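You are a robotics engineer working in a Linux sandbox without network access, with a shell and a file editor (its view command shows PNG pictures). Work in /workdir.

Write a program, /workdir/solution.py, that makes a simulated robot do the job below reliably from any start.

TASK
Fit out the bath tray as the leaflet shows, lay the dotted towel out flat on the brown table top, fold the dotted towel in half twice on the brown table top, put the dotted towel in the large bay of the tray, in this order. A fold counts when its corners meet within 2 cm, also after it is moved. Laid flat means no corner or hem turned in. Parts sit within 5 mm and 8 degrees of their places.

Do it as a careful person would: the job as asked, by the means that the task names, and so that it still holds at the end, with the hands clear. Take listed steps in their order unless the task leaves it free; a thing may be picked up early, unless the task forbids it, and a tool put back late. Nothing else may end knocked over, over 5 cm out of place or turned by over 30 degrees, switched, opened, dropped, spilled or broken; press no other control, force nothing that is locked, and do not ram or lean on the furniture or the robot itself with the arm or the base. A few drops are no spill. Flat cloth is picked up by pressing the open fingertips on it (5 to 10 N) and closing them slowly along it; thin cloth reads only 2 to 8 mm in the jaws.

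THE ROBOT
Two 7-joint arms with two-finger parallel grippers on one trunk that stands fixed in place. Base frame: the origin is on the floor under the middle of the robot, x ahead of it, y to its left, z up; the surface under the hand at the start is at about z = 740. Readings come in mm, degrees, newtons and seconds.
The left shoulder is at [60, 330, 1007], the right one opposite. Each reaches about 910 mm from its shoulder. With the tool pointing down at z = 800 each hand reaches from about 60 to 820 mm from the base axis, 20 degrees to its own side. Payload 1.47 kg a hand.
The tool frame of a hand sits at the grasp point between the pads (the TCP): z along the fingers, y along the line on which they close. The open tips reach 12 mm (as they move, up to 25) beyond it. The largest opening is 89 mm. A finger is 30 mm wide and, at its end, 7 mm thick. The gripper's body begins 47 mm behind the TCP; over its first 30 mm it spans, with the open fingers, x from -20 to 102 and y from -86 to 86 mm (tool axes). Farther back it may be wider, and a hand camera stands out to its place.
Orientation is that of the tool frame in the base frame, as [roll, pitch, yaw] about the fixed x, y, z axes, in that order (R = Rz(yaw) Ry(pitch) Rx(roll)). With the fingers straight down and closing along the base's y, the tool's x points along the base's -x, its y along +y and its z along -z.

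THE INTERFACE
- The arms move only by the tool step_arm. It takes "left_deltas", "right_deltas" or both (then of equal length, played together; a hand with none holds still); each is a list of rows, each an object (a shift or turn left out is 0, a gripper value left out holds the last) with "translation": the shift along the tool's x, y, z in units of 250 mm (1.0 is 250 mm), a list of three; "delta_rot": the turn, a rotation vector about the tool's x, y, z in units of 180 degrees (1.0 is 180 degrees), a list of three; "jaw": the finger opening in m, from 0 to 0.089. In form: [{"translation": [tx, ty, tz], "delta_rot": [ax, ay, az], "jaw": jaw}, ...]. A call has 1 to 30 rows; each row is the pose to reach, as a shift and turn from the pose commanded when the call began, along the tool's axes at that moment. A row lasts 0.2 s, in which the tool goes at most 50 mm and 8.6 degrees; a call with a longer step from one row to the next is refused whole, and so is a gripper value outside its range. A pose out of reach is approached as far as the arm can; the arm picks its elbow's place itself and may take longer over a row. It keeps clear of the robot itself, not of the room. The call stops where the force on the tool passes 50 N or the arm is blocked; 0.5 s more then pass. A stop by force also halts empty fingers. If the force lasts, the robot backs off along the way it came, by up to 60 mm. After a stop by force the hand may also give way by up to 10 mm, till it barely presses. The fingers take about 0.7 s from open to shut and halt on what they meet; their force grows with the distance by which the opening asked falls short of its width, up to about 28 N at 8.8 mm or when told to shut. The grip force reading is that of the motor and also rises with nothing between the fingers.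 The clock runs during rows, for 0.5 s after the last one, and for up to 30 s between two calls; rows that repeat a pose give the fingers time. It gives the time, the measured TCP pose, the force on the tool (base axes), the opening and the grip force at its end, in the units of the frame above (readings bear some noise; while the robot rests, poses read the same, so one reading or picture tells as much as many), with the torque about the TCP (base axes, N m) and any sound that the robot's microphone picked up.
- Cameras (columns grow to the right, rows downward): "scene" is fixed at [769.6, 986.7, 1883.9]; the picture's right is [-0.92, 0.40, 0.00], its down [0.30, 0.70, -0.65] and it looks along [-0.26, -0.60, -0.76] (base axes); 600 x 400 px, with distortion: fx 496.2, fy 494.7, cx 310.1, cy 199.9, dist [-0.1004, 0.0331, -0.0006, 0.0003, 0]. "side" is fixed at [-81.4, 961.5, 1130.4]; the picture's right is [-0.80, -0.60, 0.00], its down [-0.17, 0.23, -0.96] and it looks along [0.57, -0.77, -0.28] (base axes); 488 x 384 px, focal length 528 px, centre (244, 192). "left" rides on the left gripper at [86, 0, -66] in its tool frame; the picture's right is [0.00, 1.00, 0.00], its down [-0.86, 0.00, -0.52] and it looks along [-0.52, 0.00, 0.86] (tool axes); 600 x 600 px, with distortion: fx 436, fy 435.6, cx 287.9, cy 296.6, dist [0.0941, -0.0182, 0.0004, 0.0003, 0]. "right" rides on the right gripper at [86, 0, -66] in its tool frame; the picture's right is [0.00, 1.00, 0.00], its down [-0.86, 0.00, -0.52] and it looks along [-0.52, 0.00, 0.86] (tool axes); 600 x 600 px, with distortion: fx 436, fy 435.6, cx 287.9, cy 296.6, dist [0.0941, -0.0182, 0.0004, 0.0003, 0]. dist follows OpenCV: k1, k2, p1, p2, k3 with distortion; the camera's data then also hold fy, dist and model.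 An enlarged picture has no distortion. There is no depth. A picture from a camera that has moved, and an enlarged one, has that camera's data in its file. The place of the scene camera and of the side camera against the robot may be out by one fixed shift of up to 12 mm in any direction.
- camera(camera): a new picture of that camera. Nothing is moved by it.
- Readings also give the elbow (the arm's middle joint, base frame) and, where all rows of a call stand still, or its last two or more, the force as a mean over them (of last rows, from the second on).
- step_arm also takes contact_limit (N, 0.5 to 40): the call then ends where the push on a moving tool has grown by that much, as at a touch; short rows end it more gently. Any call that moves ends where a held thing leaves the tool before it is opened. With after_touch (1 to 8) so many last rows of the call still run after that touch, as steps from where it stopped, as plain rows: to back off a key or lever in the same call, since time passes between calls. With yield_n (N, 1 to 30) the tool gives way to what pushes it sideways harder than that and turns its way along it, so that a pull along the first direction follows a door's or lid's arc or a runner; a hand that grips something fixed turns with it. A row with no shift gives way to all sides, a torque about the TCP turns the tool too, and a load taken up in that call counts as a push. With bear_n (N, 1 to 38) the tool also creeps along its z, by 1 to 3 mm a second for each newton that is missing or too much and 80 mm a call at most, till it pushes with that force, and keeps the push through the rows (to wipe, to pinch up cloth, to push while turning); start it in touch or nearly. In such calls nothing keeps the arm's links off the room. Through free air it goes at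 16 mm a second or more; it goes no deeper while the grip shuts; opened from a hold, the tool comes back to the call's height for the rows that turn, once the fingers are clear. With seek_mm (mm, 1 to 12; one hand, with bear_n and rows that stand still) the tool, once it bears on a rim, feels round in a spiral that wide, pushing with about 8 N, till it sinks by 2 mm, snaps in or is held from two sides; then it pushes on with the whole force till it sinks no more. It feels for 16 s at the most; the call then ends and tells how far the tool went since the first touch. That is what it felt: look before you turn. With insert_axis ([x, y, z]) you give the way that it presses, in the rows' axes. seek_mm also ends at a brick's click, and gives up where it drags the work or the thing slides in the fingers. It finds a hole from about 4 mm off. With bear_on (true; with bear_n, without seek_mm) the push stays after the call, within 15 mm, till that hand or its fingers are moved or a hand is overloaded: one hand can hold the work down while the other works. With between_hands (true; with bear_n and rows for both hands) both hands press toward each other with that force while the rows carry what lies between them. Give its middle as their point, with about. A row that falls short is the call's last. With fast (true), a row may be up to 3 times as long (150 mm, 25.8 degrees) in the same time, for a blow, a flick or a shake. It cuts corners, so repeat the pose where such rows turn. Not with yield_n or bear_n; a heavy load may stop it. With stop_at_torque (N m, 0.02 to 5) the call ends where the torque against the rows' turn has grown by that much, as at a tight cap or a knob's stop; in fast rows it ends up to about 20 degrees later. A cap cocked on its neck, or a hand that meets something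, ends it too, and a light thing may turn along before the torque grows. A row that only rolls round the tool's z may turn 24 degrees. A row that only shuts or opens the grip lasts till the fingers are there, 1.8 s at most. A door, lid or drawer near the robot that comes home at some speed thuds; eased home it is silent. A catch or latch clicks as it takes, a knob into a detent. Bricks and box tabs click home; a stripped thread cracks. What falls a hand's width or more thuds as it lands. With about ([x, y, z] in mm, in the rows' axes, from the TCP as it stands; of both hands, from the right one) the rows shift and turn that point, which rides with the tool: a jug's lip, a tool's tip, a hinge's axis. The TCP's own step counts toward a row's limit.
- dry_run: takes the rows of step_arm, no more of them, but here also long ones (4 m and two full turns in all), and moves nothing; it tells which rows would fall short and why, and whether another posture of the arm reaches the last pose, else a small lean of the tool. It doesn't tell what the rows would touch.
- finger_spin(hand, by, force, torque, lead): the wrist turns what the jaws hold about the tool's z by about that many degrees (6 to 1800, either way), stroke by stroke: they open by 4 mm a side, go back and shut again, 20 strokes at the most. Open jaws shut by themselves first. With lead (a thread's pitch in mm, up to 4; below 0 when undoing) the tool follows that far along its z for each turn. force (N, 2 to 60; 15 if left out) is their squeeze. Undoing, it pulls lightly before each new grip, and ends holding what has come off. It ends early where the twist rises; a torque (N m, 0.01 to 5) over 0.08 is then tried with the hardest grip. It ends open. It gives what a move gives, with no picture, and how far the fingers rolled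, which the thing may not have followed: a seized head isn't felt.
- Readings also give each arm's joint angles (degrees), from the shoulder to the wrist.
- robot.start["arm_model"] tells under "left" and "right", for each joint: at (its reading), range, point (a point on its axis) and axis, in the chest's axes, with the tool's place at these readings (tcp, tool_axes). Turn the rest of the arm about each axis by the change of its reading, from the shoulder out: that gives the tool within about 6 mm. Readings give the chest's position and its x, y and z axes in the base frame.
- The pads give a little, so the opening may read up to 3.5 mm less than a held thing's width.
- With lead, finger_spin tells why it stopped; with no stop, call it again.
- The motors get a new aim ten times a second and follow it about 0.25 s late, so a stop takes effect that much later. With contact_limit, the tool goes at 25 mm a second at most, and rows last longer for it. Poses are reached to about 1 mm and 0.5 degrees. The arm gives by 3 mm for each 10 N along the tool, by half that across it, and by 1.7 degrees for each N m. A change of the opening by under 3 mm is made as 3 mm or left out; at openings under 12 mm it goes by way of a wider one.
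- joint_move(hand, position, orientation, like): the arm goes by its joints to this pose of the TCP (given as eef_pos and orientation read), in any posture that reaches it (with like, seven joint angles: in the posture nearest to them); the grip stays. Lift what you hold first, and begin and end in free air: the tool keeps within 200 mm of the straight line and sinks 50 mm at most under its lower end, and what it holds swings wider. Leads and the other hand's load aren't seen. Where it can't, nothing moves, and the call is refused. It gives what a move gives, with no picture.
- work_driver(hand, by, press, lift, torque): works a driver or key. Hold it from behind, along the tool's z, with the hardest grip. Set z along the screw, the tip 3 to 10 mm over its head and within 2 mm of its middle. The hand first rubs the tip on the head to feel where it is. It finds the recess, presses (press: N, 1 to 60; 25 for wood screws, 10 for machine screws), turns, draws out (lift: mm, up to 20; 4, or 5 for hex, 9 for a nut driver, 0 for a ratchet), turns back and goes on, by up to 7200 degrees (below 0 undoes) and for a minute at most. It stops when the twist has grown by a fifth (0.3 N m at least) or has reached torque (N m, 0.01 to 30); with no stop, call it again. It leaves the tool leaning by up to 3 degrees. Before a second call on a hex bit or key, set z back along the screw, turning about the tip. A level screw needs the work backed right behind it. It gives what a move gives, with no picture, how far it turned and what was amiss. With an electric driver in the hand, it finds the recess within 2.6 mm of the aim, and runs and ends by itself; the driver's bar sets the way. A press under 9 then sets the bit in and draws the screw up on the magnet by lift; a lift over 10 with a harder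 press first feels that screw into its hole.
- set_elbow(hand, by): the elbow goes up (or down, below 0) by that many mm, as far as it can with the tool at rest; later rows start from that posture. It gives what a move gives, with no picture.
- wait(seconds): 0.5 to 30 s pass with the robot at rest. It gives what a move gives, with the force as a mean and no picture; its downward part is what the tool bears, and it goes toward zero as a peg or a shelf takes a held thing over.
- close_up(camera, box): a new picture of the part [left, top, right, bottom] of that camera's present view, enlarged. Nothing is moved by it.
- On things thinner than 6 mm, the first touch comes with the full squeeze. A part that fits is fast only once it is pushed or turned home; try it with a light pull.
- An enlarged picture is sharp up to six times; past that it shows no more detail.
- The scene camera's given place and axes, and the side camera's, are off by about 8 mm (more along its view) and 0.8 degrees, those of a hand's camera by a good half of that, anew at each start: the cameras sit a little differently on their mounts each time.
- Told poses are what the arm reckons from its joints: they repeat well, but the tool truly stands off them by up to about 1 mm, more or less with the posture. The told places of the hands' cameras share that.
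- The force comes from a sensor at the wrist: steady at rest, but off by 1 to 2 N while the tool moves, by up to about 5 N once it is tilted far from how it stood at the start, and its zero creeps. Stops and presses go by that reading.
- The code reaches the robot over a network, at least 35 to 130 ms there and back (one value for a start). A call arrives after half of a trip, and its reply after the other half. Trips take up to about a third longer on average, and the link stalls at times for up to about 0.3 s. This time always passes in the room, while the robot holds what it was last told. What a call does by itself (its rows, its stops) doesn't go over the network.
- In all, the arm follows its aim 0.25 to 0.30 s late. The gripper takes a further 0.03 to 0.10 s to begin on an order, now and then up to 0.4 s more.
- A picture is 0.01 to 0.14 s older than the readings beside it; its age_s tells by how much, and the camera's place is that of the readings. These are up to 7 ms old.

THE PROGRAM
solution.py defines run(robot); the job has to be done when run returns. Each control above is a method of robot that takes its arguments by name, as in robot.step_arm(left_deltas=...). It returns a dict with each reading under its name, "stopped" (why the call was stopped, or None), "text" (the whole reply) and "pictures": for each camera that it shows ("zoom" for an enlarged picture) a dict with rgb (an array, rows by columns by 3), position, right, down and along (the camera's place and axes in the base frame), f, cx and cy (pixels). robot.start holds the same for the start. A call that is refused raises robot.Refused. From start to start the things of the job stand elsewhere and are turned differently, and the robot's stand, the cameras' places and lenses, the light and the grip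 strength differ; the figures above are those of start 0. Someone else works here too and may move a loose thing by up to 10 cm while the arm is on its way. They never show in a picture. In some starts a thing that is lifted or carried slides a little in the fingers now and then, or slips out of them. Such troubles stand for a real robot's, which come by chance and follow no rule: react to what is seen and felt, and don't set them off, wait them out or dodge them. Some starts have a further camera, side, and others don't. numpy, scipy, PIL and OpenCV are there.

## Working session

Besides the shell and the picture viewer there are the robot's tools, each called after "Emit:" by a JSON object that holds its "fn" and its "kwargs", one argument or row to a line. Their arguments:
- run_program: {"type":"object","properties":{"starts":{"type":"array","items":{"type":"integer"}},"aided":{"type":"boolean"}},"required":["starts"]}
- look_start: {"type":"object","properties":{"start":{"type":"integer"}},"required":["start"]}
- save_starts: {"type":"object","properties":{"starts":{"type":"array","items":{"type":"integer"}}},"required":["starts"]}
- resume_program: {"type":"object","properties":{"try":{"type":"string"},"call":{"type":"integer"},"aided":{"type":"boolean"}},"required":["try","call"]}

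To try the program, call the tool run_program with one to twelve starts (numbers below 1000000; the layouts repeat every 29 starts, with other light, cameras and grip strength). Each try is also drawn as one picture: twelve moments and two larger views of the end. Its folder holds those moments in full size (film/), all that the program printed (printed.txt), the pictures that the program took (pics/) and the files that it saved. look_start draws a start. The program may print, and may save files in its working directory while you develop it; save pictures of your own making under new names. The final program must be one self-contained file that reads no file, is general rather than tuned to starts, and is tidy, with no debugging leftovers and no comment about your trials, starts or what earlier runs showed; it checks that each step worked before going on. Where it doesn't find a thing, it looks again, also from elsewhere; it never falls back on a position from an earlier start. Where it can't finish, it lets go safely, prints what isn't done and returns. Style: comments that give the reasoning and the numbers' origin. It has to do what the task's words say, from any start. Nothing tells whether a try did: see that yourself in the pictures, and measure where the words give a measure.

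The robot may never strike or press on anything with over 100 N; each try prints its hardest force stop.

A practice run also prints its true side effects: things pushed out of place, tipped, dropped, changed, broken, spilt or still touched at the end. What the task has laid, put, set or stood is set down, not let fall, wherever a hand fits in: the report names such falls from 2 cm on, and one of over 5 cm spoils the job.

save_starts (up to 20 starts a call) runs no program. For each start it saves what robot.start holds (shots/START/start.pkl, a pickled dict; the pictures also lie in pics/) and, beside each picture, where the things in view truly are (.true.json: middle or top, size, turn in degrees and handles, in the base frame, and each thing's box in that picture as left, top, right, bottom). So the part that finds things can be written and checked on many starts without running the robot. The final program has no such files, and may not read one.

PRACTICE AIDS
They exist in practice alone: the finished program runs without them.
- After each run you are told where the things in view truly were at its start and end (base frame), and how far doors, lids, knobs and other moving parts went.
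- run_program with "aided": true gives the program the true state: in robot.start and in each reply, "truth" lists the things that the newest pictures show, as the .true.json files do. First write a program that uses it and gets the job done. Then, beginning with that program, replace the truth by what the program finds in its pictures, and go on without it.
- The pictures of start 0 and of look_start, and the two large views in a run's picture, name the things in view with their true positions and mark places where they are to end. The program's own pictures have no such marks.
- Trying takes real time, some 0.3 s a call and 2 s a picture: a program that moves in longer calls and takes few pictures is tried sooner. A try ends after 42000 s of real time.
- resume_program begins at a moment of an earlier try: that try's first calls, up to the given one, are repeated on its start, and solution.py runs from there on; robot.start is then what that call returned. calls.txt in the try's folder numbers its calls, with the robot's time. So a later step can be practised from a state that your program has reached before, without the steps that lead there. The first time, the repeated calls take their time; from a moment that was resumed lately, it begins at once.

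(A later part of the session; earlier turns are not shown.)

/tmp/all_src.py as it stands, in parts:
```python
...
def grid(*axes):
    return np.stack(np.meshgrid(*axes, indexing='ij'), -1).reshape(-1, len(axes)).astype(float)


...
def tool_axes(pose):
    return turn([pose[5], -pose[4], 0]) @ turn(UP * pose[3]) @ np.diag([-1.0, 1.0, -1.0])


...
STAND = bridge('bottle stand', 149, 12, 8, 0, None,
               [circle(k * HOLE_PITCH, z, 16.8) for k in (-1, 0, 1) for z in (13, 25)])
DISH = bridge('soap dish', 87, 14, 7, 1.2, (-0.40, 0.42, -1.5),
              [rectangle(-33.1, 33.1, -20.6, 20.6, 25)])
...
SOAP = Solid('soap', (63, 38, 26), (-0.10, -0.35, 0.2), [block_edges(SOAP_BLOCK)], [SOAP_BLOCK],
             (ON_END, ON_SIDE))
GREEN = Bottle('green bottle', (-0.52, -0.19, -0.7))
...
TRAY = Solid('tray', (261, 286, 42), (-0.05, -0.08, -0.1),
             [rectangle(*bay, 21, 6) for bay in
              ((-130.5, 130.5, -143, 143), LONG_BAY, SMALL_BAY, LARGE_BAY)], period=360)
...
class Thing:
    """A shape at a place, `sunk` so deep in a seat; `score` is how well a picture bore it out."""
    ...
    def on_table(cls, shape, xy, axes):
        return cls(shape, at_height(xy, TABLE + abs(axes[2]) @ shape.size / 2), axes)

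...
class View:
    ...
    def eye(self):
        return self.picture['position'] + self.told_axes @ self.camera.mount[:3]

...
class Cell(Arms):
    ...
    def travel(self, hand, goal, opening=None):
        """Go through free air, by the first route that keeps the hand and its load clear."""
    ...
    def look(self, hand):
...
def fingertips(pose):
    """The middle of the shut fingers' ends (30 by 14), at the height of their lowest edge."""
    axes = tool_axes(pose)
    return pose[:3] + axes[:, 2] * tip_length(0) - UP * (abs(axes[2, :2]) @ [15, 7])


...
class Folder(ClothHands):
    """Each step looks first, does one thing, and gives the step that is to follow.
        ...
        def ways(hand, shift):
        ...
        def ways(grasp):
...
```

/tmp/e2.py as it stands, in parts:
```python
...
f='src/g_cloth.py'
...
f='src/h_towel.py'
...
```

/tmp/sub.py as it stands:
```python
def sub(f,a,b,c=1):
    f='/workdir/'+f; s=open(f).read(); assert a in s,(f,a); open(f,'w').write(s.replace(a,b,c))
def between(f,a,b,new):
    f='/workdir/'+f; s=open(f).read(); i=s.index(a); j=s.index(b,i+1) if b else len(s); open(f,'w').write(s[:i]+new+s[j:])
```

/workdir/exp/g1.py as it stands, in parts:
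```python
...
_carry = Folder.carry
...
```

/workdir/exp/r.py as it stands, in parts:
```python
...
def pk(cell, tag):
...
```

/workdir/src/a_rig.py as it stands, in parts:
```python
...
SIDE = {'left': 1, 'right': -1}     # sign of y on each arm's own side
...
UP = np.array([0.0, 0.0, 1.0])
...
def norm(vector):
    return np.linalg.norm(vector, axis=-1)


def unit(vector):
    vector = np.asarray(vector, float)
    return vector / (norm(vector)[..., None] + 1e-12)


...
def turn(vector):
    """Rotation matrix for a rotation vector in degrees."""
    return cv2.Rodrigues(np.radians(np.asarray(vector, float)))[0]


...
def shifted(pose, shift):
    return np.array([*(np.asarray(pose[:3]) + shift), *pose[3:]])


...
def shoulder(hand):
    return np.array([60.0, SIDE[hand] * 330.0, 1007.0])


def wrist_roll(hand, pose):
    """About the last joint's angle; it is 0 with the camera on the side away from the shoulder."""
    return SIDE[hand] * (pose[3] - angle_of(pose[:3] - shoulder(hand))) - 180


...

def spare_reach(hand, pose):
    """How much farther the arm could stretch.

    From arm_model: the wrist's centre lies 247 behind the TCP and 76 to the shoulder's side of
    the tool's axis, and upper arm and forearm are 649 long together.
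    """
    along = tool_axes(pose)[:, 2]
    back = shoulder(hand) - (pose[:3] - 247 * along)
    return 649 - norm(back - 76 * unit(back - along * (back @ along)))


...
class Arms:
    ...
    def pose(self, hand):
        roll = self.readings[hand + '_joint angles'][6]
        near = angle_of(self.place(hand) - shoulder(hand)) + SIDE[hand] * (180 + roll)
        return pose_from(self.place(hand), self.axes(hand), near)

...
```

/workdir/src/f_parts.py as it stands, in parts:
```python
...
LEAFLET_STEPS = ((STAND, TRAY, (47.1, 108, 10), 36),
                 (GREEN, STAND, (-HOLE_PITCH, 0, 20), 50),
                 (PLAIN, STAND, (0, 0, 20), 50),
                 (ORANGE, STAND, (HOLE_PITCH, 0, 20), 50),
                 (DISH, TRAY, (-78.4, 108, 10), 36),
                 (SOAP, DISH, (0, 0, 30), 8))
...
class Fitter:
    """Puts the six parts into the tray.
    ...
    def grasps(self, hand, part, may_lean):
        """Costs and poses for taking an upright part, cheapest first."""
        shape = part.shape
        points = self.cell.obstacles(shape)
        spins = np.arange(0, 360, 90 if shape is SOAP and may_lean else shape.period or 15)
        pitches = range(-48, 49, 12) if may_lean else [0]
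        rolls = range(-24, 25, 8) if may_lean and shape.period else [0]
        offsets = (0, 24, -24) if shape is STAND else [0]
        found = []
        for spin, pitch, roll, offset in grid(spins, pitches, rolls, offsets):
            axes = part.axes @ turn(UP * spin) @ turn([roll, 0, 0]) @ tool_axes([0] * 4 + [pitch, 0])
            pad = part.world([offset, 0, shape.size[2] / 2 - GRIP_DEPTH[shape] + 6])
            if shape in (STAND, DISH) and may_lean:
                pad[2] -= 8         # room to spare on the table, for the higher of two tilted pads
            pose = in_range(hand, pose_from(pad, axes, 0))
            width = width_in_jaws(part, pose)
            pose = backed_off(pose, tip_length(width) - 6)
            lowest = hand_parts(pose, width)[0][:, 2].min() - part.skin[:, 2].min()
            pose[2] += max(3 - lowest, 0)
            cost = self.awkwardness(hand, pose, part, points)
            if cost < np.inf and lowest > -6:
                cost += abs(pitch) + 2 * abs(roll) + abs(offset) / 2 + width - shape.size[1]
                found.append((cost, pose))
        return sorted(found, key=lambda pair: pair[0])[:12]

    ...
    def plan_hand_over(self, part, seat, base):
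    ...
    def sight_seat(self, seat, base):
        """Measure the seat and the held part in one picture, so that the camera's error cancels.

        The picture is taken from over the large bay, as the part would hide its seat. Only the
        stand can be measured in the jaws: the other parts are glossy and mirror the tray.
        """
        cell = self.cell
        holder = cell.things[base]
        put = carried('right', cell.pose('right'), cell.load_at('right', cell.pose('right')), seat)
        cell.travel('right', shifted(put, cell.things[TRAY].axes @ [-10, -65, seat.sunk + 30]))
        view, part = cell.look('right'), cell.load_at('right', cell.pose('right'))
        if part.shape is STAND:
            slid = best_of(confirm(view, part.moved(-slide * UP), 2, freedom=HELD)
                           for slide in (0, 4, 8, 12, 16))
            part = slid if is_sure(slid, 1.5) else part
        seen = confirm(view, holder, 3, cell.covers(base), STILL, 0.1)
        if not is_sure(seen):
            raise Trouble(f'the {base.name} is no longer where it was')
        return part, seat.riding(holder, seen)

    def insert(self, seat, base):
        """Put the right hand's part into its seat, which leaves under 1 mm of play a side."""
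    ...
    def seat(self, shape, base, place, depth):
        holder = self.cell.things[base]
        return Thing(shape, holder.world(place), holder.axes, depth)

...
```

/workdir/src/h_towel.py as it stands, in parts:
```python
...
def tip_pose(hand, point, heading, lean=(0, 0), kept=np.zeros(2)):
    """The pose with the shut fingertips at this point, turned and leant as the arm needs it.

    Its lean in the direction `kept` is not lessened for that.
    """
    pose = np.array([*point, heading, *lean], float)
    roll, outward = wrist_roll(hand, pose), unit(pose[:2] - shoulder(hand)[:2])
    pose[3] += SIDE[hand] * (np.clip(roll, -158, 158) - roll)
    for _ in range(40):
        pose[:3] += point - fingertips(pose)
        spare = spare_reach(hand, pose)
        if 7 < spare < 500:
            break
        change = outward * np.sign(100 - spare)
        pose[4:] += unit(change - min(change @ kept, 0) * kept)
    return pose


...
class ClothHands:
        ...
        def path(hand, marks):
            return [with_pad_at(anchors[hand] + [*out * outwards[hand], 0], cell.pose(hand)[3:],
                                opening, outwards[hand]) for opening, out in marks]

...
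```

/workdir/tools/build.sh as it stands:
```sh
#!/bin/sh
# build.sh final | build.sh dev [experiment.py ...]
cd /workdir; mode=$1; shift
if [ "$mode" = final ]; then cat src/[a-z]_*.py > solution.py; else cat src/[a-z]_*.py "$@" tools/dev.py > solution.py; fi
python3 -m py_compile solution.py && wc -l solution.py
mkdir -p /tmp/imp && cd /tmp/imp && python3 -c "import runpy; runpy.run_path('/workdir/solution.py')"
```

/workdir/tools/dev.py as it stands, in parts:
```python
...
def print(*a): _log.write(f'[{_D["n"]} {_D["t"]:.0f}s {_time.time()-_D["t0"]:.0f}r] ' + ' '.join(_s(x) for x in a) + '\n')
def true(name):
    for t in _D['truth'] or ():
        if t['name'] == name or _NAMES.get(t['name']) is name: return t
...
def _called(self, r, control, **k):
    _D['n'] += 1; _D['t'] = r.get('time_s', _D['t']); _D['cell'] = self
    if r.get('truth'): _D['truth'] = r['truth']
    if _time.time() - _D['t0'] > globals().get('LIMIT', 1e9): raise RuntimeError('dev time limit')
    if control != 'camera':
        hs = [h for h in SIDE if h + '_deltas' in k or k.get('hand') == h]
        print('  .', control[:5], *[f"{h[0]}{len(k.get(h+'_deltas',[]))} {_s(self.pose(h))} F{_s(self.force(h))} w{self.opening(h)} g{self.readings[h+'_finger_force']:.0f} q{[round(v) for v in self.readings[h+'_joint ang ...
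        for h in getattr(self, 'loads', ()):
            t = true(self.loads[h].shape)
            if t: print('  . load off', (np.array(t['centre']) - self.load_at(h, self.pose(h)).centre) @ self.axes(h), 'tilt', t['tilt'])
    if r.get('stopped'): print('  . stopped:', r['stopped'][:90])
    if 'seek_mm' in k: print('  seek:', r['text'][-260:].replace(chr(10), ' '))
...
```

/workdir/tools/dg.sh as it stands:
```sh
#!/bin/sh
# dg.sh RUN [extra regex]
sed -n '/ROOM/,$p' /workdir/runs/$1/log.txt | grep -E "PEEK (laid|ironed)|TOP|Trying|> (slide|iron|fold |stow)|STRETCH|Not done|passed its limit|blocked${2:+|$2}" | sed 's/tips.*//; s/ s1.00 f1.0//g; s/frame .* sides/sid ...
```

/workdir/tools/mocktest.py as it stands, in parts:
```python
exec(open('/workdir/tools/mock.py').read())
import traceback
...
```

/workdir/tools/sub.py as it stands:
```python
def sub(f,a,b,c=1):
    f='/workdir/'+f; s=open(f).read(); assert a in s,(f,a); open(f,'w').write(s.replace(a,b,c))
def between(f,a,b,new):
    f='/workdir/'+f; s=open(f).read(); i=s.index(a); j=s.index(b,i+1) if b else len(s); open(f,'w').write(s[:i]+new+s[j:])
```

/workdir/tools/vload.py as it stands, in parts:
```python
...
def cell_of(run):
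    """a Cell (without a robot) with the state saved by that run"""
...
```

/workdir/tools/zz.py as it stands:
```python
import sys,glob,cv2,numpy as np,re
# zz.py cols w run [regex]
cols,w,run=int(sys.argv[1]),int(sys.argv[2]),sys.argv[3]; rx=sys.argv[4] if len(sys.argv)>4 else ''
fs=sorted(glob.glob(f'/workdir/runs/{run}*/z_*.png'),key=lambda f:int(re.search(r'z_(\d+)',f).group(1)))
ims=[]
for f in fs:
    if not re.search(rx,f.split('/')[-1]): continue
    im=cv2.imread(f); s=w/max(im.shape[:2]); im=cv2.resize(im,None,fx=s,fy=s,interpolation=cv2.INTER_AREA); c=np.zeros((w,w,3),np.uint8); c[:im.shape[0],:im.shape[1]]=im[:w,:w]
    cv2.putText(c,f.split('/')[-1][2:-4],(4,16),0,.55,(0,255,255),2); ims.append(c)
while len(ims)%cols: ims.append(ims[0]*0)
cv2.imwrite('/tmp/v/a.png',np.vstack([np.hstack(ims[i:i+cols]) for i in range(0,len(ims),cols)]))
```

```bash
cd /workdir && cat > /tmp/e12.py <<'E'
import sys; sys.path.insert(0,'/workdir/tools')
from sub import *
sub('src/f_parts.py',"rolls = range(-24, 25, 8) if","rolls = range(-40, 41, 8) if")
sub('src/f_parts.py',"""        cell.travel('right', shifted(put, cell.things[TRAY].axes @ [-10, -65, seat.sunk + 30]))
""","""        aside = cell.things[TRAY].axes @ [-10, -65, seat.sunk + 30]
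        cell.travel('right', off_the_stops('right', shifted(put, aside)))
""")
sub('src/a_rig.py',"""def spare_reach(hand, pose):""",'''def off_the_stops(hand, pose):
    """About the same pose, turned back as far as needed to keep the last joint off its stops."""
    roll = wrist_roll(hand, pose)
    return pose + np.eye(6)[3] * SIDE[hand] * (np.clip(roll, -158, 158) - roll)


def spare_reach(hand, pose):''')
sub('src/h_towel.py',"""    pose = np.array([*point, heading, *lean], float)
    roll, outward = wrist_roll(hand, pose), unit(pose[:2] - shoulder(hand)[:2])
    pose[3] += SIDE[hand] * (np.clip(roll, -158, 158) - roll)
""","""    pose = off_the_stops(hand, np.array([*point, heading, *lean], float))
    outward = unit(pose[:2] - shoulder(hand)[:2])
""")
E
python3 /tmp/e12.py; cat > /tmp/p237.py <<'E'
exec(open('/workdir/tools/vload.py').read())
c=cell_of('038_start237'); f=Fitter(c)
for sh,st in ((DISH,4),(SOAP,5),(STAND,0),(GREEN,1)):
  for xy in ((876,196),(910,200),(900,350),(880,480),(850,600),(940,300)):
    s=''
    for yaw in (0,30,50,72,90,120,150):
        c.things.pop(DISH,None); part=Thing.on_table(sh,xy,turn(UP*yaw))
        g=f.grasps('left',part,True)
        s+=f' {norm(g[0][1][4:]):3.0f}' if g else '   -'
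        if sh is GREEN: break
    print(sh.name,xy,s)
part=Thing.on_table(DISH,(876,196),turn(UP*72)); t0=time.time(); print(f.plan_hand_over(part,f.seat(*LEAFLET_STEPS[4]),TRAY),time.time()-t0)
E
python3 /tmp/p237.py
```

```text
soap dish (876, 196)   36  29  27  32  32  29  36
soap dish (910, 200)   48  42  39  40  40  42  48
soap dish (900, 350)   36  48  39  34  32  33  48
soap dish (880, 480)   36  36  48  33  32  32  48
soap dish (850, 600)   36  36  36  39  32  32  49
soap dish (940, 300)    -  52   -   -   -   -  52
soap (876, 196)   36   -  36  36  36   -  36
soap (910, 200)   48   -   -  48  48   -  48
soap (900, 350)   36  48   -  36  36  48  48
soap (880, 480)   36  36  48  36  36  36  48
soap (850, 600)   36  36  36  48  36  36  48
soap (940, 300)    -   -   -   -   -   -   -
bottle stand (876, 196)   36  29  27  32  32  29  36
bottle stand (910, 200)   48  33  34  40  40  33  48
bottle stand (900, 350)   36  48  37  32  32  33  48
bottle stand (880, 480)   36  36  48  27  32  32  48
bottle stand (850, 600)   36  36  36  29  32  32  49
bottle stand (940, 300)   48  49   -   -   -   -  48
green bottle (876, 196)   36
green bottle (910, 200)   48
green bottle (900, 350)   36
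green bottle (880, 480)   36
green bottle (850, 600)   36
green bottle (940, 300)   48
('left', array([867.78, 198.67, 782.05, 252.  ,  30.43,  -9.89]), <__main__.Thing object at 0x7fefa03d58d0>) 0.25876593589782715
```

```bash
cd /workdir && cat > /tmp/e13.py <<'E'
import sys; sys.path.insert(0,'/workdir/tools')
from sub import *
sub('src/f_parts.py',"""        found = []
        for spin, pitch, roll, offset in grid(spins, pitches, rolls, offsets):
            axes = part.axes @ turn(UP * spin) @ turn([roll, 0, 0]) @ tool_axes([0] * 4 + [pitch, 0])
""","""        skews = (0, 20, -20) if may_lean and shape is SOAP else [0]     # the jaws turn it square
        found = []
        for spin, pitch, roll, offset, skew in grid(spins, pitches, rolls, offsets, skews):
            axes = part.axes @ turn(UP * (spin + skew)) @ turn([roll, 0, 0])
            axes = axes @ tool_axes([0, 0, 0, 0, pitch, 0])
""")
sub('src/f_parts.py',"""                cost += abs(pitch) + 2 * abs(roll) + abs(offset) / 2 + width - shape.size[1]
""","""                cost += np.abs([pitch, roll, offset, skew]) @ [1, 2, 0.5, 3] + width - shape.size[1]
""")
E
python3 /tmp/e13.py; python3 /tmp/p237.py | grep -v "dish\|stand\|bottle"; for r in 038_start246 038_start248; do echo == $r; sh tools/dg.sh $r "> (take|lay_open|draw_out|unfold)|PINCHED" | cut -c1-140 | head -48; done
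```

```text
soap (876, 196)   36  36  36  36  36  36  36
soap (910, 200)   48  48  48  48  48  48  48
soap (900, 350)   36  48  48  36  36  48  48
soap (880, 480)   36  36  48  36  36  36  48
soap (850, 600)   36  36  36  48  36  36  48
soap (940, 300)    -   -   -   -   -   -   -
('left', array([867.78, 198.67, 782.05, 252.  ,  30.43,  -9.89]), <__main__.Thing object at 0x7f3757ca18d0>) 0.31438636779785156
== 038_start246
[289] TOP v62 area 0.247 [[527,22,741|618,-38,748|395,24,756|334,52,741]] top 800.0  sides [425,340,253,106] blunt [185,86,24,9] 
[289] > take left:[<C- 334,52 a-20 s0.97 f1.0>,-1] 46 right:[<pt 599,52 a-138 s0.07 f1.0>,1] 46
[295] PINCHED {left:2.3}
[304] PINCHED {right:5.3}
[306] STRETCHED 309.9 {left:2.3,right:5.7}
[306] > lay_open 309.9
[307] laid [[494,-23,741|555,-83,786|568,123,776|597,256,749]]
[318] TOP v66 area 0.329 [[492,-18,741|516,-69,796|565,83,783|597,156,741]] top 799.0  sides [204,329,156,169] blunt [0,27,2,51] 
[318] > take left:[<pt 616,174 a-73 s0.18 f1.0>,-1] 46 right:[<pt 629,-93 a130 s0.13 f1.0>,1] 46
[324] PINCHED {left:3.0}
[332] PINCHED {right:4.2}
[334] STRETCHED 255.8 {left:2.7,right:4.2}
[334] > lay_open 255.8
[335] laid [[461,23,741|469,-27,752|577,108,771|574,217,741]]
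[348] TOP v70 area 0.380 [[459,26,741|480,-55,753|590,86,756|615,207,741]] top 792.0  sides [231,126,325,332] blunt [58,25,67,4] 
[348] > take right:[<pt 449,34 a-18 s0.15 f1.0>,1] 46 left:[<pt 697,144 a-169 s0.08 f1.0>,-1] 46
[356] PINCHED {right:2.3}
[362] PINCHED {left:3.0}
[364] STRETCHED 227.2 {right:2.3,left:3.0}
[364] > draw_out right
[374] TOP v73 area 0.416 [[411,-140,742|537,129,776|385,204,741|356,252,742]] top 785.0  sides [90,144,442,406] blunt [34,9,4,13] 
[374] > take left:[<C+ 355,256 a-34>,-1] 46 right:[<pt 412,-140 a70 s0.16 f1.0>,1] 46
[383] PINCHED {left:1.9}
[389] PINCHED {right:1.9}
[391] STRETCHED 351.7 {left:1.9,right:1.9}
[393] laid [[601,-40,772|303,-84,741|290,329,741|594,306,754]]
[404] TOP v76 area 0.970 [[627,-63,741|303,-84,741|290,329,741|611,318,748]] top 776.0  sides [332,331,413,429] blunt [1,1,40,12] 
[404] > iron {depth:95.0}
[412] TOP v77 area 0.966 [[627,-63,741|303,-84,741|290,329,741|610,313,748]] top 777.0  sides [323,329,412,391] blunt [1,1,5,10] 
[412] > iron {depth:59.9}
[418] TOP v78 area 0.967 [[627,-63,741|303,-84,741|290,329,741|610,314,749]] top 777.0  sides [323,327,412,391] blunt [1,1,5,9] 
[418] > take left:[<pt 291,329 a-43>,-1] 46 right:[<pt 302,-84 a47>,1] 46
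[424] PINCHED {left:1.9}
[430] PINCHED {right:2.3}
[432] STRETCHED 353.9 {left:1.9,right:2.3}
[434] laid [[295,-76,741|596,-45,747|596,308,748|310,330,743]]
[443] TOP v81 area 0.947 [[295,-76,741|596,-47,754|623,320,750|309,330,742]] top 759.0  sides [338,331,413,407] blunt [1,5,45,10] 
[443] > iron {depth:95.0}
[451] TOP v82 area 0.947 [[295,-76,741|610,-57,759|625,317,748|309,330,742]] top 759.0  sides [328,332,412,385] blunt [0,6,12,9] 
[451] > iron {depth:64.4}
[460] TOP v83 area 0.948 [[295,-76,741|611,-57,759|628,316,746|309,330,742]] top 759.0  sides [327,329,412,384] blunt [0,5,11,5] 
[460] > take right:[<pt 299,-76 a43>,1] 46 left:[<pt 308,334 a-47>,-1] 46
[466] PINCHED {right:1.9}
[472] PINCHED {left:2.7}
[474] STRETCHED 349.4 {right:1.9,left:2.7}
[476] laid [[595,-44,754|296,-56,741|305,355,741|596,301,751]]
[485] TOP v86 area 0.950 [[612,-56,741|296,-56,741|305,355,741|622,319,751]] top 770.0  sides [328,331,414,386] blunt [4,0,9,11] 
[485] > iron {depth:62.4}
== 038_start248
[194] TOP v44 area 0.229 [[486,4,744|555,-59,754|359,4,756|300,46,741]] top 799.0  sides [329,291,194,124] blunt [145,22,4,36] 
[194] > take right:[<C- 390,-81 a83 s0.75 f1.0>,1] 46 left:[<pt 549,32 a176 s0.12 f1.0>,-1] 46
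[205] PINCHED {right:2.8}
[216] PINCHED {left:3.6}
[218] STRETCHED 153.1 {right:2.8,left:3.6}
[218] > draw_out right
[231] TOP v47 area 0.371 [[405,353,741|476,229,755|347,-30,751|310,38,742]] top 774.0  sides [73,47,537,501] blunt [61,56,24,30] 
[231] > take right:[<pt 310,37 a-1 s0.16 f1.0>,1] 46 left:[<pt 417,351 a-89 s0.27 f1.0>,-1] 46
[242] PINCHED {right:2.8}
[250] PINCHED {left:2.8}
[252] STRETCHED 289.5 {right:3.2,left:2.8}
[252] > lay_open 289.5
[253] laid [[541,224,756|367,184,741|493,-43,741|544,-55,759]]
[265] TOP v51 area 0.444 [[560,222,765|365,177,741|494,-64,741|516,-123,762]] top 789.0  sides [127,232,414,340] blunt [94,3,0,13] 
[265] > take left:[<C+ 364,178 a-36>,-1] 46 right:[<pt 552,228 a-90 s0.14 f1.0>,1] 46
[271] PINCHED {left:2.4}
[284] PINCHED {right:46.0}
[295] PINCHED {right:46.0}
[306] PINCHED {right:45.6}
[306] Trying again: the right hand does not get hold of the towel.
[311] Trying again: there is no clear way for the right hand.
[317] > unfold
[320] TOP v56 area 0.462 [[559,222,764|372,160,741|494,-64,741|516,-123,763]] top 789.0  sides [87,247,388,341] blunt [60,19,5,13] 
[320] > take right:[<pt 375,151 a-28 s1.00 f0.0>,-1] 54
[327] PINCHED {right:3.2}
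[327] > draw_out right
[335] TOP v58 area 0.356 [[359,82,769|370,-80,762|387,90,741|387,265,747]] top 777.0  sides [150,67,542,376] blunt [138,29,1,10] 
[335] > take right:[<pt 379,-110 a119 s0.09 f1.0>,1] 46 left:[<C- 387,265 a-144 s0.97 f1.0>,-1] 46
[343] PINCHED {right:2.8}
[350] PINCHED {left:2.4}
[352] STRETCHED 439.6 {right:2.8,left:2.4}
[352] > lay_open 439.6
[353] laid [[405,78,741|552,-56,765|329,174,741|546,375,755]]
[358] TOP v61 area 0.466 [[396,76,741|552,-56,764|331,173,741|585,355,745]] top 778.0  sides [228,219,188,451] blunt [12,1,45,36] 
[358] > take left:[<C+ 329,172 a-4>,-1] 46
[364] PINCHED {left:1.6}
[366] STRETCHED 332.5 {right:2.8,left:1.6}
[368] laid [[271,-138,741|539,-66,761|546,274,748|256,261,746]]
[378] TOP v63 area 0.994 [[270,-143,741|567,-101,741|577,270,746|261,258,746]] top 755.0  sides [307,322,412,398] blunt [0,11,13,1] 
[378] > iron {depth:61.5}
[382] > iron {depth:66.7}
[390] TOP v64 area 0.996 [[270,-143,741|569,-103,741|577,270,746|259,261,746]] top 752.0  sides [309,321,411,399] blunt [1,5,14,0] 
[390] > iron {depth:69.0}
[398] TOP v65 area 0.997 [[270,-143,741|568,-103,741|577,270,746|259,261,746]] top 751.0  sides [309,321,410,399] blunt [1,6,16,0] 
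[398] > take left:[<pt 257,266 a-43>,-1] 46 right:[<pt 274,-142 a47>,-1] 46
[404] PINCHED {left:2.8}
[410] PINCHED {right:2.0}
[412] STRETCHED 335.5 {left:2.8,right:2.4}
```

```bash
cd /workdir && cat tools/fv.py | head -30; for r in 038_start246 038_start248; do echo == $r; sh tools/dg.sh $r "> (take|lay_open|draw_out|unfold)" | cut -c1-140 | awk '/area 0.9|area 1/{f=1} f' | grep -v "laid\|STRETCH" | tail -n +12 | head -30; done; python3 tools/fv.py 4 400 280 038_start246 76 77 78 81 82 83 86 87
```

```text
#!/usr/bin/env python3
"""fv.py cols w R run n n [run n ..]: rectified top views round the towel (x up, y left), true corners marked"""
exec(open('/workdir/tools/vload.py').read())
cols,W,R=map(int,sys.argv[1:4]); ims=[]
for t in sys.argv[4:]:
    if 'start' in t: d=t; continue
    if t[0]=='R': R=int(t[1:]); continue
    v=view_of(d,int(t)); tw=v.raw.get('dotted towel'); c=np.array(tw['centre'][:2]) if tw else np.array([float(k) for k in os.environ['C'].split(',')])
    g=np.linspace(R,-R,W); X,Y=np.meshgrid(g+c[0],g+c[1],indexing='ij'); z=float(os.environ.get('Z',745))
    P=v.project(np.stack([X.ravel(),Y.ravel(),np.full(W*W,z)],1)).reshape(W,W,2).astype(np.float32)
    im=cv2.remap(v.rgb.astype(np.uint8),P[...,0],P[...,1],cv2.INTER_CUBIC)
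    if tw:
        for k,p in enumerate(tw['own_corners']):
            q=(int((c[1]+R-p[1])/(2*R)*W),int((c[0]+R-p[0])/(2*R)*W)); cv2.circle(im,q,2,(255,0,0),-1); cv2.putText(im,str(k),(q[0]+3,q[1]-3),0,.4,(255,0,0),1)
    cv2.putText(im,f'{d[9:]} v{t}',(3,14),0,.5,(0,255,0),1); ims.append(im)
tile(ims,cols,'/tmp/v/a.png')
== 038_start246
[460] > take right:[<pt 299,-76 a43>,1] 46 left:[<pt 308,334 a-47>,-1] 46
[485] TOP v86 area 0.950 [[612,-56,741|296,-56,741|305,355,741|622,319,751]] top 770.0  sides [328,331,414,386] blunt [4,0,9,11] 
[485] > iron {depth:62.4}
[493] TOP v87 area 0.956 [[615,-58,741|296,-56,741|305,355,741|623,318,750]] top 770.0  sides [327,331,414,387] blunt [4,1,6,9] 
[493] > iron {depth:59.0}
[499] TOP v88 area 0.954 [[615,-58,741|296,-56,741|305,355,741|623,318,750]] top 770.0  sides [327,329,414,386] blunt [4,0,6,9] 
[499] > take right:[<pt 295,-58 a43>,1] 46 left:[<pt 304,355 a-47>,-1] 46
== 038_start248
[438] TOP v70 area 0.890 [[584,-41,753|274,-37,760|332,354,741|574,326,748]] top 778.0  sides [320,246,413,394] blunt [7,6,1,18] 
[438] > take right:[<C- 267,-47 a42 s0.91 f1.0>,1] 46 left:[<C+ 332,354 a-61>,-1] 46
```

View /tmp/v/a.png

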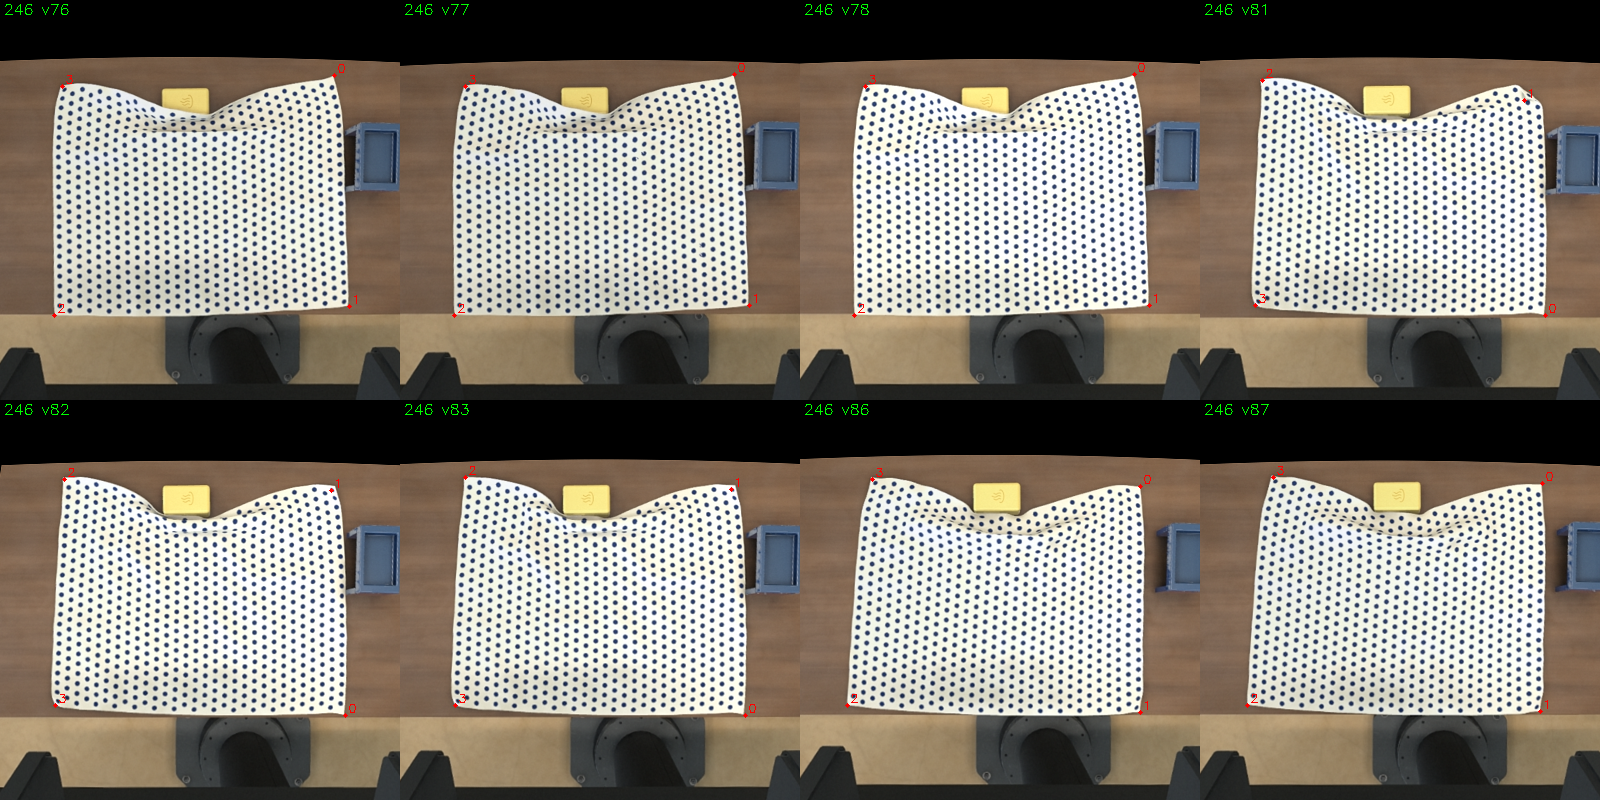

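```bash
cd /workdir && cat > exp/r6.py <<'E'
RUN, FIRST, PICS, ZOOM = '038', 'stow', 1, 170
def _rel():
    c = np.array(true('dotted towel')['own_corners']); return (c[[0, 1, 2]] - c[3]).astype(int), c[3].astype(int)
def carry(self, ways, step=30):
    for k in range(len(ways['right'])):
        _carry(self, {h: w[k:k + 1] for h, w in ways.items()}, step)
        self.cell.look('right'); print('PEEK way', k, _rel(), fingertips(self.cell.pose('right')).round().astype(int))
        if k >= 2: pk(self.cell, f'{_D["n"]}way')
Folder.carry = carry
E
sh tools/build.sh dev exp/r.py exp/g1.py exp/r6.py
```

```text
2937 solution.py
```

Emit:
{"fn": "resume_program", "kwargs": {
  "try": "045_start240",
  "call": 421,
  "aided": true
}}

```text
start 240: the program ran to its end; ended at 6051 s after 1939 calls; force stops 1, the hardest at 61 N; side effects: none; picture: runs/046_start240/film.png
truly, at the start (base frame, mm): bottle stand middle [499.0, 284.0, 765.0], turned 146.0 degrees; small shampoo bottle middle [674.0, 412.0, 785.0], turned 40.0 degrees; small conditioner bottle middle [461.0, 438.0, 785.0], turned 30.0 degrees; small body wash bottle middle [487.0, 169.0, 785.0], turned 22.0 degrees; blue soap dish middle [714.0, 187.0, 765.0], turned 42.0 degrees; yuzu soap middle [810.0, 355.0, 753.0], turned 67.0 degrees; dotted towel middle [611.0, 74.0, 760.0], its own corners [[627.0, 72.0, 741.0], [716.0, 4.0, 750.0], [524.0, 58.0, 756.0], [457.0, 75.0, 741.0]], 23% lying open; brown table top top [740.0, 0.0, 740.0], turned -90.0 degrees; large bay of the tray top [575.0, -330.0, 746.0], turned -90.0 degrees; cypress bath tray middle [575.0, -300.0, 761.0], turned -90.0 degrees
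truly, at the end (base frame, mm): bottle stand middle [622.0, -195.0, 771.0], turned -90.0 degrees; small shampoo bottle middle [670.0, -194.0, 791.0], turned 23.0 degrees; small conditioner bottle middle [622.0, -194.0, 791.0], turned 15.0 degrees; small body wash bottle middle [574.0, -194.0, 791.0], turned -11.0 degrees; blue soap dish middle [495.0, -193.0, 771.0], turned -91.0 degrees; yuzu soap middle [494.0, -194.0, 801.0], turned 88.0 degrees; dotted towel middle [575.0, -333.0, 749.0], its own corners [[493.0, -241.0, 747.0], [479.0, -250.0, 755.0], [475.0, -255.0, 754.0], [482.0, -261.0, 761.0]], 27% lying open; brown table top top [740.0, 0.0, 740.0], turned -90.0 degrees; large bay of the tray top [573.0, -332.0, 746.0], turned -91.0 degrees; cypress bath tray middle [573.0, -302.0, 761.0], turned -91.0 degrees
```

```bash
cd /workdir; grep -E "PEEK|side |TOP|Trying|> (stow|swivel|inspect|fold)" runs/046_start240/log.txt | cut -c1-200 | tail -30; python3 tools/zz.py 4 400 046_start240
```

```text
[1830 5929s 9726r] PEEK way 3 [[[36,-171,182],[56,-160,199],[-6,1,10]],[406,51,741]] [442,-119,917]
[1834 5930s 9732r] PEEK way 4 [[[37,-133,157],[57,-123,176],[-6,1,10]],[406,51,741]] [444,-80,893]
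[1839 5932s 9742r] PEEK way 0 [[[6,-95,115],[26,-82,132],[-6,1,10]],[406,51,741]] [412,-43,852]
[1841 5934s 9752r] PEEK way 1 [[[6,-50,55],[25,-35,69],[-6,1,10]],[406,51,741]] [412,2,791]
[1843 5935s 9758r] PEEK way 2 [[[13,-50,56],[33,-35,69],[-6,1,11]],[406,51,741]] [419,2,792]
[1847 5937s 9768r] PEEK opened [[419,1,797],[439,16,810],[400,52,751],[406,51,741]] {right:[419,2,792]}
[1851 5938s 9777r] PEEK out [[419,1,797],[439,16,810],[400,52,751],[406,51,741]] {right:[419,2,792]}
[1855 5940s 9786r] PEEK let [[419,1,797],[439,16,810],[400,52,751],[406,51,741]] {right:[419,2,792]}
[1861 5947s 9813r] PEEK way 0 [[[6,-31,36],[27,-12,45],[-6,1,11]],[406,51,741]] [412,17,769]
[1863 5948s 9820r] PEEK way 1 [[[6,-22,21],[27,-2,25],[-6,1,11]],[406,51,741]] [412,25,753]
[1865 5950s 9828r] PEEK opened [[416,21,783],[428,47,763],[400,52,751],[406,51,741]] {}
[1869 5952s 9836r] PEEK out [[407,36,766],[422,53,750],[400,53,750],[406,52,741]] {}
[1873 5954s 9839r] PEEK let [[407,36,766],[422,53,750],[400,53,750],[406,52,741]] {}
[1880 5968s 9861r] > stow
[1882 5970s 9864r] TOP view651 area 0.257 [[408,34,765],[422,54,750],[400,53,750],[406,52,741]] open 0.26 top 769.0  frame [[407,-148],[404,54],[568,-138],[562,59]] sides [161,157,202,197] blunt [1,1,
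[1882 5970s 9864r] > swivel [485.3,-43.0] [518.9,-2.4] 91.3 747.6
[1888 5988s 9898r] > stow
[1891 5995s 9905r] TOP view652 area 0.257 [[590,76,767],[615,66,751],[614,84,751],[613,79,741]] open 0.26 top 767.0  frame [[426,-86],[412,74],[622,-76],[615,81]] sides [196,203,160,157] blunt [0,1,1,
[1901 6021s 9937r]   side [360.9,71.5] [0.0,-2.1] [[537,75,766],[562,66,751],[560,83,751],[560,78,741]]
[1905 6030s 9968r] PEEK way 0 [[[-24,-3,26],[2,-12,10],[0,5,10]],[556,77,741]] [422,-4,799]
[1907 6031s 9979r] PEEK way 1 [[[-5,0,24],[9,-11,2],[2,3,3]],[513,77,741]] [468,-2,890]
[1909 6033s 9992r] PEEK way 2 [[[57,25,13],[22,23,-5],[13,14,-10]],[479,48,874]] [518,0,1046]
[1913 6036s 10010r] PEEK way 3 [[[51,31,13],[20,23,-4],[12,14,-10]],[379,-289,872]] [420,-336,1044]
[1917 6038s 10020r] PEEK way 4 [[[53,17,11],[28,20,-4],[14,12,-9]],[389,-282,763]] [422,-336,936]
[1921 6039s 10029r] PEEK way 5 [[[27,1,-6],[10,6,-8],[8,2,-13]],[415,-267,760]] [488,-337,917]
[1925 6041s 10040r] PEEK way 6 [[[8,12,-18],[-7,7,-10],[-9,5,-9]],[475,-249,765]] [562,-338,860]
[1929 6042s 10050r] PEEK way 7 [[[13,20,-13],[-1,12,-5],[-5,6,-6]],[481,-261,760]] [613,-338,815]
[1933 6043s 10059r] PEEK way 8 [[[12,20,-13],[-2,12,-5],[-6,6,-6]],[481,-261,760]] [633,-339,783]
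[1937 6047s 10072r] > inspect
[1939 6051s 10076r] TOP view664 area 0.265 [[493,-241,747],[479,-250,755],[475,-255,754],[482,-261,761]] open 0.27 top 762.0  frame [[471,-415],[476,-247],[675,-422],[683,-264]] sides [204,208,169,159
```

View /tmp/v/a.png

```text
read_image /tmp/v/a.png failed: ret.returncode=1, ret.stderr=b'convert: the picture is 1600x8800 pixels; each side may be at most 4096\n'
```

```bash
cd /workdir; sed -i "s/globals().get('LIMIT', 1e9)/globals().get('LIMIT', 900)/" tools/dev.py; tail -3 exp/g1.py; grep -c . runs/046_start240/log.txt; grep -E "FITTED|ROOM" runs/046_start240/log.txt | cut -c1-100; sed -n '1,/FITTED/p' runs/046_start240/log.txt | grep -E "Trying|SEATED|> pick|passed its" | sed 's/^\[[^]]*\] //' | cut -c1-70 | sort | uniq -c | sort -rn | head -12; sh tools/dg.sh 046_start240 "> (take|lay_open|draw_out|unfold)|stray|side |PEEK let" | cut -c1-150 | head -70
```

```text
Folder.overview = overview
Folder.probe = lambda self, tag: _peek(self, tag)
PICS = 0
3723
[1123 5038s 6272r] FITTED
[1123 5038s 6272r] ROOM [740.9,-57.4] [27.0,101.6]
     10 Trying again: the soap dish was not found.
     10 Trying again: the bottle stand was not found.
[1130] TOP v475 area 0.271 [[610,78,758|619,76,745|618,76,743|618,77,741]] top 758.0  sides [206,206,160,170] blunt [0,0,3,6] 
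[1130] > take left:[<C- 408,72 a-39 s0.67 f1.0>,-1] 46 right:[<C+ 617,81 a-135 s0.93 f1.0>,1] 46
[1166] STRETCHED 151.4 {left:3.1,right:5.2}
[1166] > draw_out right
[1193] TOP v488 area 0.202 [[571,-93,757|555,-83,741|548,-85,744|543,-71,741]] top 784.0  sides [151,171,175,143] blunt [2,11,0,1] 
[1193] > take left:[<pt 512,130 a-85 s0.19 f1.0>,-1] 46 right:[<C+ 568,-99 a107>,1] 46
[1226] STRETCHED 205.3 {left:2.8,right:5.6}
[1226] > draw_out right
[1251] TOP v501 area 0.234 [[573,-94,754|561,-92,741|551,-86,746|543,-74,741]] top 775.0  sides [177,153,202,152] blunt [5,3,0,3] 
[1251] > take left:[<C+ 496,134 a-72 s0.69 f1.0>,-1] 46 right:[<C+ 570,-99 a116 s0.75 f1.0>,1] 46
[1284] STRETCHED 209.9 {left:2.8,right:5.9}
[1284] > draw_out right
[1310] TOP v514 area 0.274 [[567,-84,753|556,-86,741|545,-85,741|611,77,741]] top 770.0  sides [158,174,192,234] blunt [1,1,3,7] 
[1310] > take left:[<C+ 469,154 a-60 s0.73 f1.0>,-1] 46 right:[<C+ 565,-90 a114>,1] 46
[1343] STRETCHED 221.7 {left:6.3,right:2.8}
[1343] > draw_out right
[1368] TOP v527 area 0.359 [[564,-94,747|547,-70,741|548,128,741|576,127,741]] top 771.0  sides [159,37,405,389] blunt [1,54,3,25] 
[1368] > take right:[<C+ 561,-94 a105>,1] 46 left:[<pt 619,271 a-74 s0.16 f1.0>,-1] 46
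[1401] STRETCHED 384.9 {right:2.8,left:2.4}
[1422]   . stopped: stopped in row 2 (right hand): the force on the tool passed its limit at 61 N (the reading
[1430] TOP v541 area 0.369 [[759,-60,759|741,-52,741|724,188,745|574,277,741]] top 774.0  sides [380,175,673,469] blunt [364,17,55,12] 
[1432] TOP v542 area 0.369 [[759,-60,759|741,-52,741|724,188,745|574,277,741]] top 774.0  sides [394,175,688,469] blunt [379,17,54,12] 
[1432] > take left:[<C+ 569,282 a-21 s0.89 f1.0>,-1] 46 right:[<C+ 761,-68 a136 s0.90 f1.0>,1] 46
[1463] STRETCHED 440.4 {left:2.8,right:4.9}
[1463] > lay_open 440.4
[1484] TOP v555 area 0.242 [[458,287,741|424,281,766|552,436,741|716,399,747]] top 789.0  sides [541,366,173,179] blunt [168,6,117,73] 
[1484] > take right:[<pt 430,251 a54 s0.10 f1.0>,1] 46
[1511] STRETCHED 341.0 {left:2.8,right:3.5}
[1537] TOP v567 area 0.511 [[687,-75,742|750,-44,765|467,191,741|727,291,755]] top 777.0  sides [57,324,376,408] blunt [2,3,9,67] 
[1539] TOP v568 area 0.510 [[687,-75,742|750,-44,765|467,191,741|727,291,755]] top 777.0  sides [46,320,371,408] blunt [6,3,12,64] 
[1539] > take left:[<C+ 465,191 a-1>,-1] 46 right:[<pt 614,10 a22 s0.08 f1.0>,1] 46
[1570] STRETCHED 299.1 {left:2.1,right:3.5}
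[1570] > lay_open 299.1
[1597] TOP v582 area 0.303 [[785,-67,743|679,-101,751|682,255,746|616,81,741]] top 789.0  sides [63,550,355,905] blunt [15,7,18,534] 
[1597] > take right:[<C- 677,-105 a51 s0.77 f1.0>,1] 46 left:[<C+ 682,258 a-73 s0.91 f1.0>,-1] 46
[1626] STRETCHED 335.7 {right:2.4,left:2.1}
[1651] TOP v595 area 1.001 [[425,-85,742|741,-70,742|738,322,743|438,315,742]] top 753.0  sides [319,315,413,398] blunt [1,14,9,5] 
[1651] > iron {depth:67.2}
[1655] > iron {depth:57.2}
[1662] TOP v596 area 1.004 [[425,-85,742|742,-77,741|738,322,743|442,311,741]] top 751.0  sides [318,313,412,400] blunt [0,13,4,5] 
[1662] > iron {depth:66.2}
[1668] TOP v597 area 1.001 [[424,-85,742|742,-77,741|738,322,743|440,313,741]] top 751.0  sides [318,313,411,399] blunt [0,11,4,5] 
[1668] > take_by_faces [<pt 425,-84 a45>,<pt 438,321 a-45>] [right:S[<pt 364,-55 a0>,-1] l45 b18,left:S[<pt 364,330 a-45>,-1] l45 b23]
[1668] > slide
[1678]   side [363.9,-76.6] [0.0,-1.6] [[369,-75,720|683,-62,741|670,337,743|382,321,715]]
[1680]   side [363.9,325.9] [0.0,-4.1] [[369,-75,720|683,-62,741|670,337,743|382,321,715]]
[1682] > take
[1699] STRETCHED 364.5 {right:2.1,left:2.1}
[1724] TOP v610 area 1.009 [[739,-53,751|424,-40,750|429,362,741|728,328,753]] top 754.0  sides [321,321,410,406] blunt [3,3,0,21] 
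[1724] > iron {depth:82.3}
[1730] TOP v611 area 1.019 [[748,-46,750|432,-29,750|442,373,741|752,352,752]] top 752.0  sides [321,324,410,409] blunt [4,4,1,11] 
[1730] > iron {depth:62.8}
[1736] TOP v612 area 1.020 [[748,-46,750|432,-29,750|442,373,741|758,357,750]] top 750.0  sides [321,325,410,408] blunt [4,3,1,7] 
[1736] > fold
[1736] > take_by_faces [<pt 428,-35 a43>,<pt 440,375 a-47>] [right:S[<pt 364,-15 a0>,-1] l45 b18,left:S[<pt 364,375 a-45>,-1] l45 b23]
[1736] > slide
[1746]   side [363.9,-34.2] [0.0,0.7] [[683,-38,750|365,-29,729|373,373,722|681,365,750]]
[1748]   side [363.9,373.0] [0.0,-2.4] [[683,-38,750|365,-29,729|373,373,722|681,365,750]]
[1750] > take
[1779]   stray [17.0,4.4] mate [430.9,-52.0] [[430,-50,741|527,-51,859|528,344,872|440,353,741]]
[1780]   stray [21.8,8.9] mate [435.7,360.5] [[430,-50,741|527,-51,859|528,344,872|440,353,741]]
[1798] let [[430,-50,741|434,-45,754|436,361,752|439,353,741]] {}
[1804] TOP v631 area 0.515 [[430,-50,741|434,-45,754|436,361,752|439,353,741]] top 754.0  sides [157,160,413,416] blunt [2,0,0,1] 
[1804] > take_by_faces [<pt 430,-50 a45>] [right:S[<pt 370,-50 a90>,-1] l45 b24,left:[<pt 499,-50 a90>,1] 54] 743.8
[1804] > slide
[1811]   side [360.9,-46.7] [0.0,3.4] [[374,-41,707|356,-37,729|446,360,751|448,352,741]]
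[1813] > take left:[<pt 499,-50 a90>,1] 54
[1816]   side [498.9,-81.5] [0.0,-31.4] [[370,-25,750|391,-32,773|439,352,751|445,350,741]]
[1837]   stray [-31.0,-26.2] mate [402.9,58.8] [[443,-82,899|463,-72,917|400,52,751|406,51,741]]
[1855] let [[419,1,797|439,16,810|400,52,751|406,51,741]] {right:[419,2,792]}
```

```bash
cd /workdir && sed -n '/^\[1804 /,/^\[1826 /p' runs/046_start240/log.txt | grep -E "look|PEEK|step_" | cut -c1-150 | head -30; sed -n '/^\[43 /,/^\[62 /p' runs/045_start240/log.txt | grep -E "look" | cut -c1-100; cat tools/vs.py
```

```text
[1804 5881s 9596r]   look left view631
[1805 5886s 9600r]   . step_ r11 [482.0,-11.4,827.7,-180.3,0.2,0.3] F[0.0,0.9,0.7] w0.0 g20 q[25,22,13,114,-6,45,42]
[1806 5887s 9601r]   . step_ r1 [481.0,-8.5,784.4,-179.8,-0.0,0.1] F[0.2,0.8,0.9] w0.0 g20 q[26,27,12,114,-8,40,43]
[1807 5889s 9605r]   . step_ r6 [480.7,-9.9,766.7,-179.8,-0.0,0.1] F[0.0,0.7,1.9] w0.0 g20 q[26,29,11,115,-9,37,43]
[1808 5892s 9615r]   . step_ r14 [407.4,-10.0,780.8,-180.3,-0.1,-0.6] F[0.0,0.6,0.6] w0.0 g20 q[30,19,13,128,-8,35,49]
[1809 5893s 9616r]   . step_ r2 [407.5,-10.8,855.9,-179.7,0.2,0.2] F[-0.2,0.9,0.9] w0.0 g20 q[28,9,15,126,-3,45,45]
[1810 5901s 9621r]   . step_ r30 [425.7,-35.3,850.9,-0.3,0.2,45.4] F[1.4,0.4,1.8] w88.9 g0 q[-60,62,78,143,-51,19,-128]
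[1811 5901s 9622r]   look right view632
[1812 5905s 9628r]   . step_ r18 [368.6,1.0,787.5,0.1,-0.4,44.6] F[1.0,0.4,1.4] w88.9 g0 q[-39,50,58,146,-60,-5,-116]
[1813 5909s 9642r]   . step_ r16 [371.0,-39.5,765.2,0.0,0.3,45.1] F[1.2,0.7,1.9] w3.1 g10 q[-46,53,54,148,-64,-5,-121]
[1815 5913s 9656r]   . step_ l6 [499.7,-32.7,906.4,180.2,0.1,-0.1] F[-0.2,0.1,0.0] w88.9 g0 q[17,24,26,98,-12,61,48]
[1816 5913s 9657r]   look left view633
[1817 5915s 9663r]   . step_ l3 [498.2,-65.1,782.8,179.8,-0.1,0.2] F[-0.1,0.1,0.2] w53.9 g0 q[23,38,22,98,-19,48,54]
[1818 5917s 9671r]   . step_ l6 [498.9,-65.3,764.3,179.8,-0.1,0.3] F[-0.2,0.0,1.0] w53.9 g0 q[24,41,21,97,-19,46,54]
[1819 5921s 9687r]   . step_ l14 [499.0,-41.4,766.5,180.2,0.1,3.5] F[-0.4,-1.8,5.6] w10.1 g24 q[24,38,20,99,-20,48,54]
[1820 5922s 9691r]   . step_ l2 [497.6,-22.4,784.1,180.2,-0.0,0.2] F[-0.1,0.0,-0.1] w10.1 g24 q[19,34,22,106,-17,44,50]
[1821 5924s 9699r]   . step_ l3 [563.7,-20.2,784.1,179.7,-0.0,-0.1] F[-0.3,-0.1,0.1] w10.1 g23 q[19,42,20,91,-17,50,45] r3 [442.6,-46.3,784.9,-0.1,0.1
[1822 5924s 9700r]   look right view634
[1822 5924s 9700r] PEEK way 0 [[[10,-372,28],[30,-373,50],[-6,2,10]],[432,338,741]] [443,-31,762]
[1823 5926s 9708r]   . step_ l5 [563.7,-67.8,900.5,180.0,-0.2,-8.9] F[-0.1,0.2,0.1] w10.1 g24 q[17,36,26,84,-9,58,42] r5 [442.1,-81.3,908.8,0.1,0.2,6.
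[1824 5926s 9709r]   look right view635
[1824 5926s 9709r] PEEK way 1 [[[27,-312,148],[48,-301,167],[-6,1,11]],[415,232,741]] [442,-79,884]
[1825 5927s 9716r]   . step_ l5 [563.3,-121.4,1023.1,180.0,3.1,-11.8] F[0.0,0.3,-0.1] w10.1 g24 q[24,36,26,63,-9,73,46] r5 [444.2,-132.4,1034.3,0.1,-0
[1826 5927s 9717r]   look right view636
[43 725s 234r]   look left view10
[50 744s 275r]   look right view11
[55 757s 346r]   look left view12
[60 766s 423r]   look right view13
#!/usr/bin/env python3
"""vs.py cols w run n n n [run n n ...] : raw hand views"""
exec(open('/workdir/tools/vload.py').read())
os.system("rm -f /tmp/v/a.png"); ims=[]; a,b=(int(k) for k in os.environ.get('CROP','60,500').split(','))
for t in sys.argv[3:]:
    if 'start' in t: d=t; continue
    v=view_of(d,int(t)); im=v.rgb.astype(np.uint8)[a:b,300-(b-a)//2:300+(b-a)//2].copy(); cv2.putText(im,f'{d[9:]} v{t} {v.s["hand"][0]}',(5,20),0,.6,(0,255,0),2); ims.append(im)
tile(ims,int(sys.argv[1]),'/tmp/v/a.png',int(sys.argv[2]))
```

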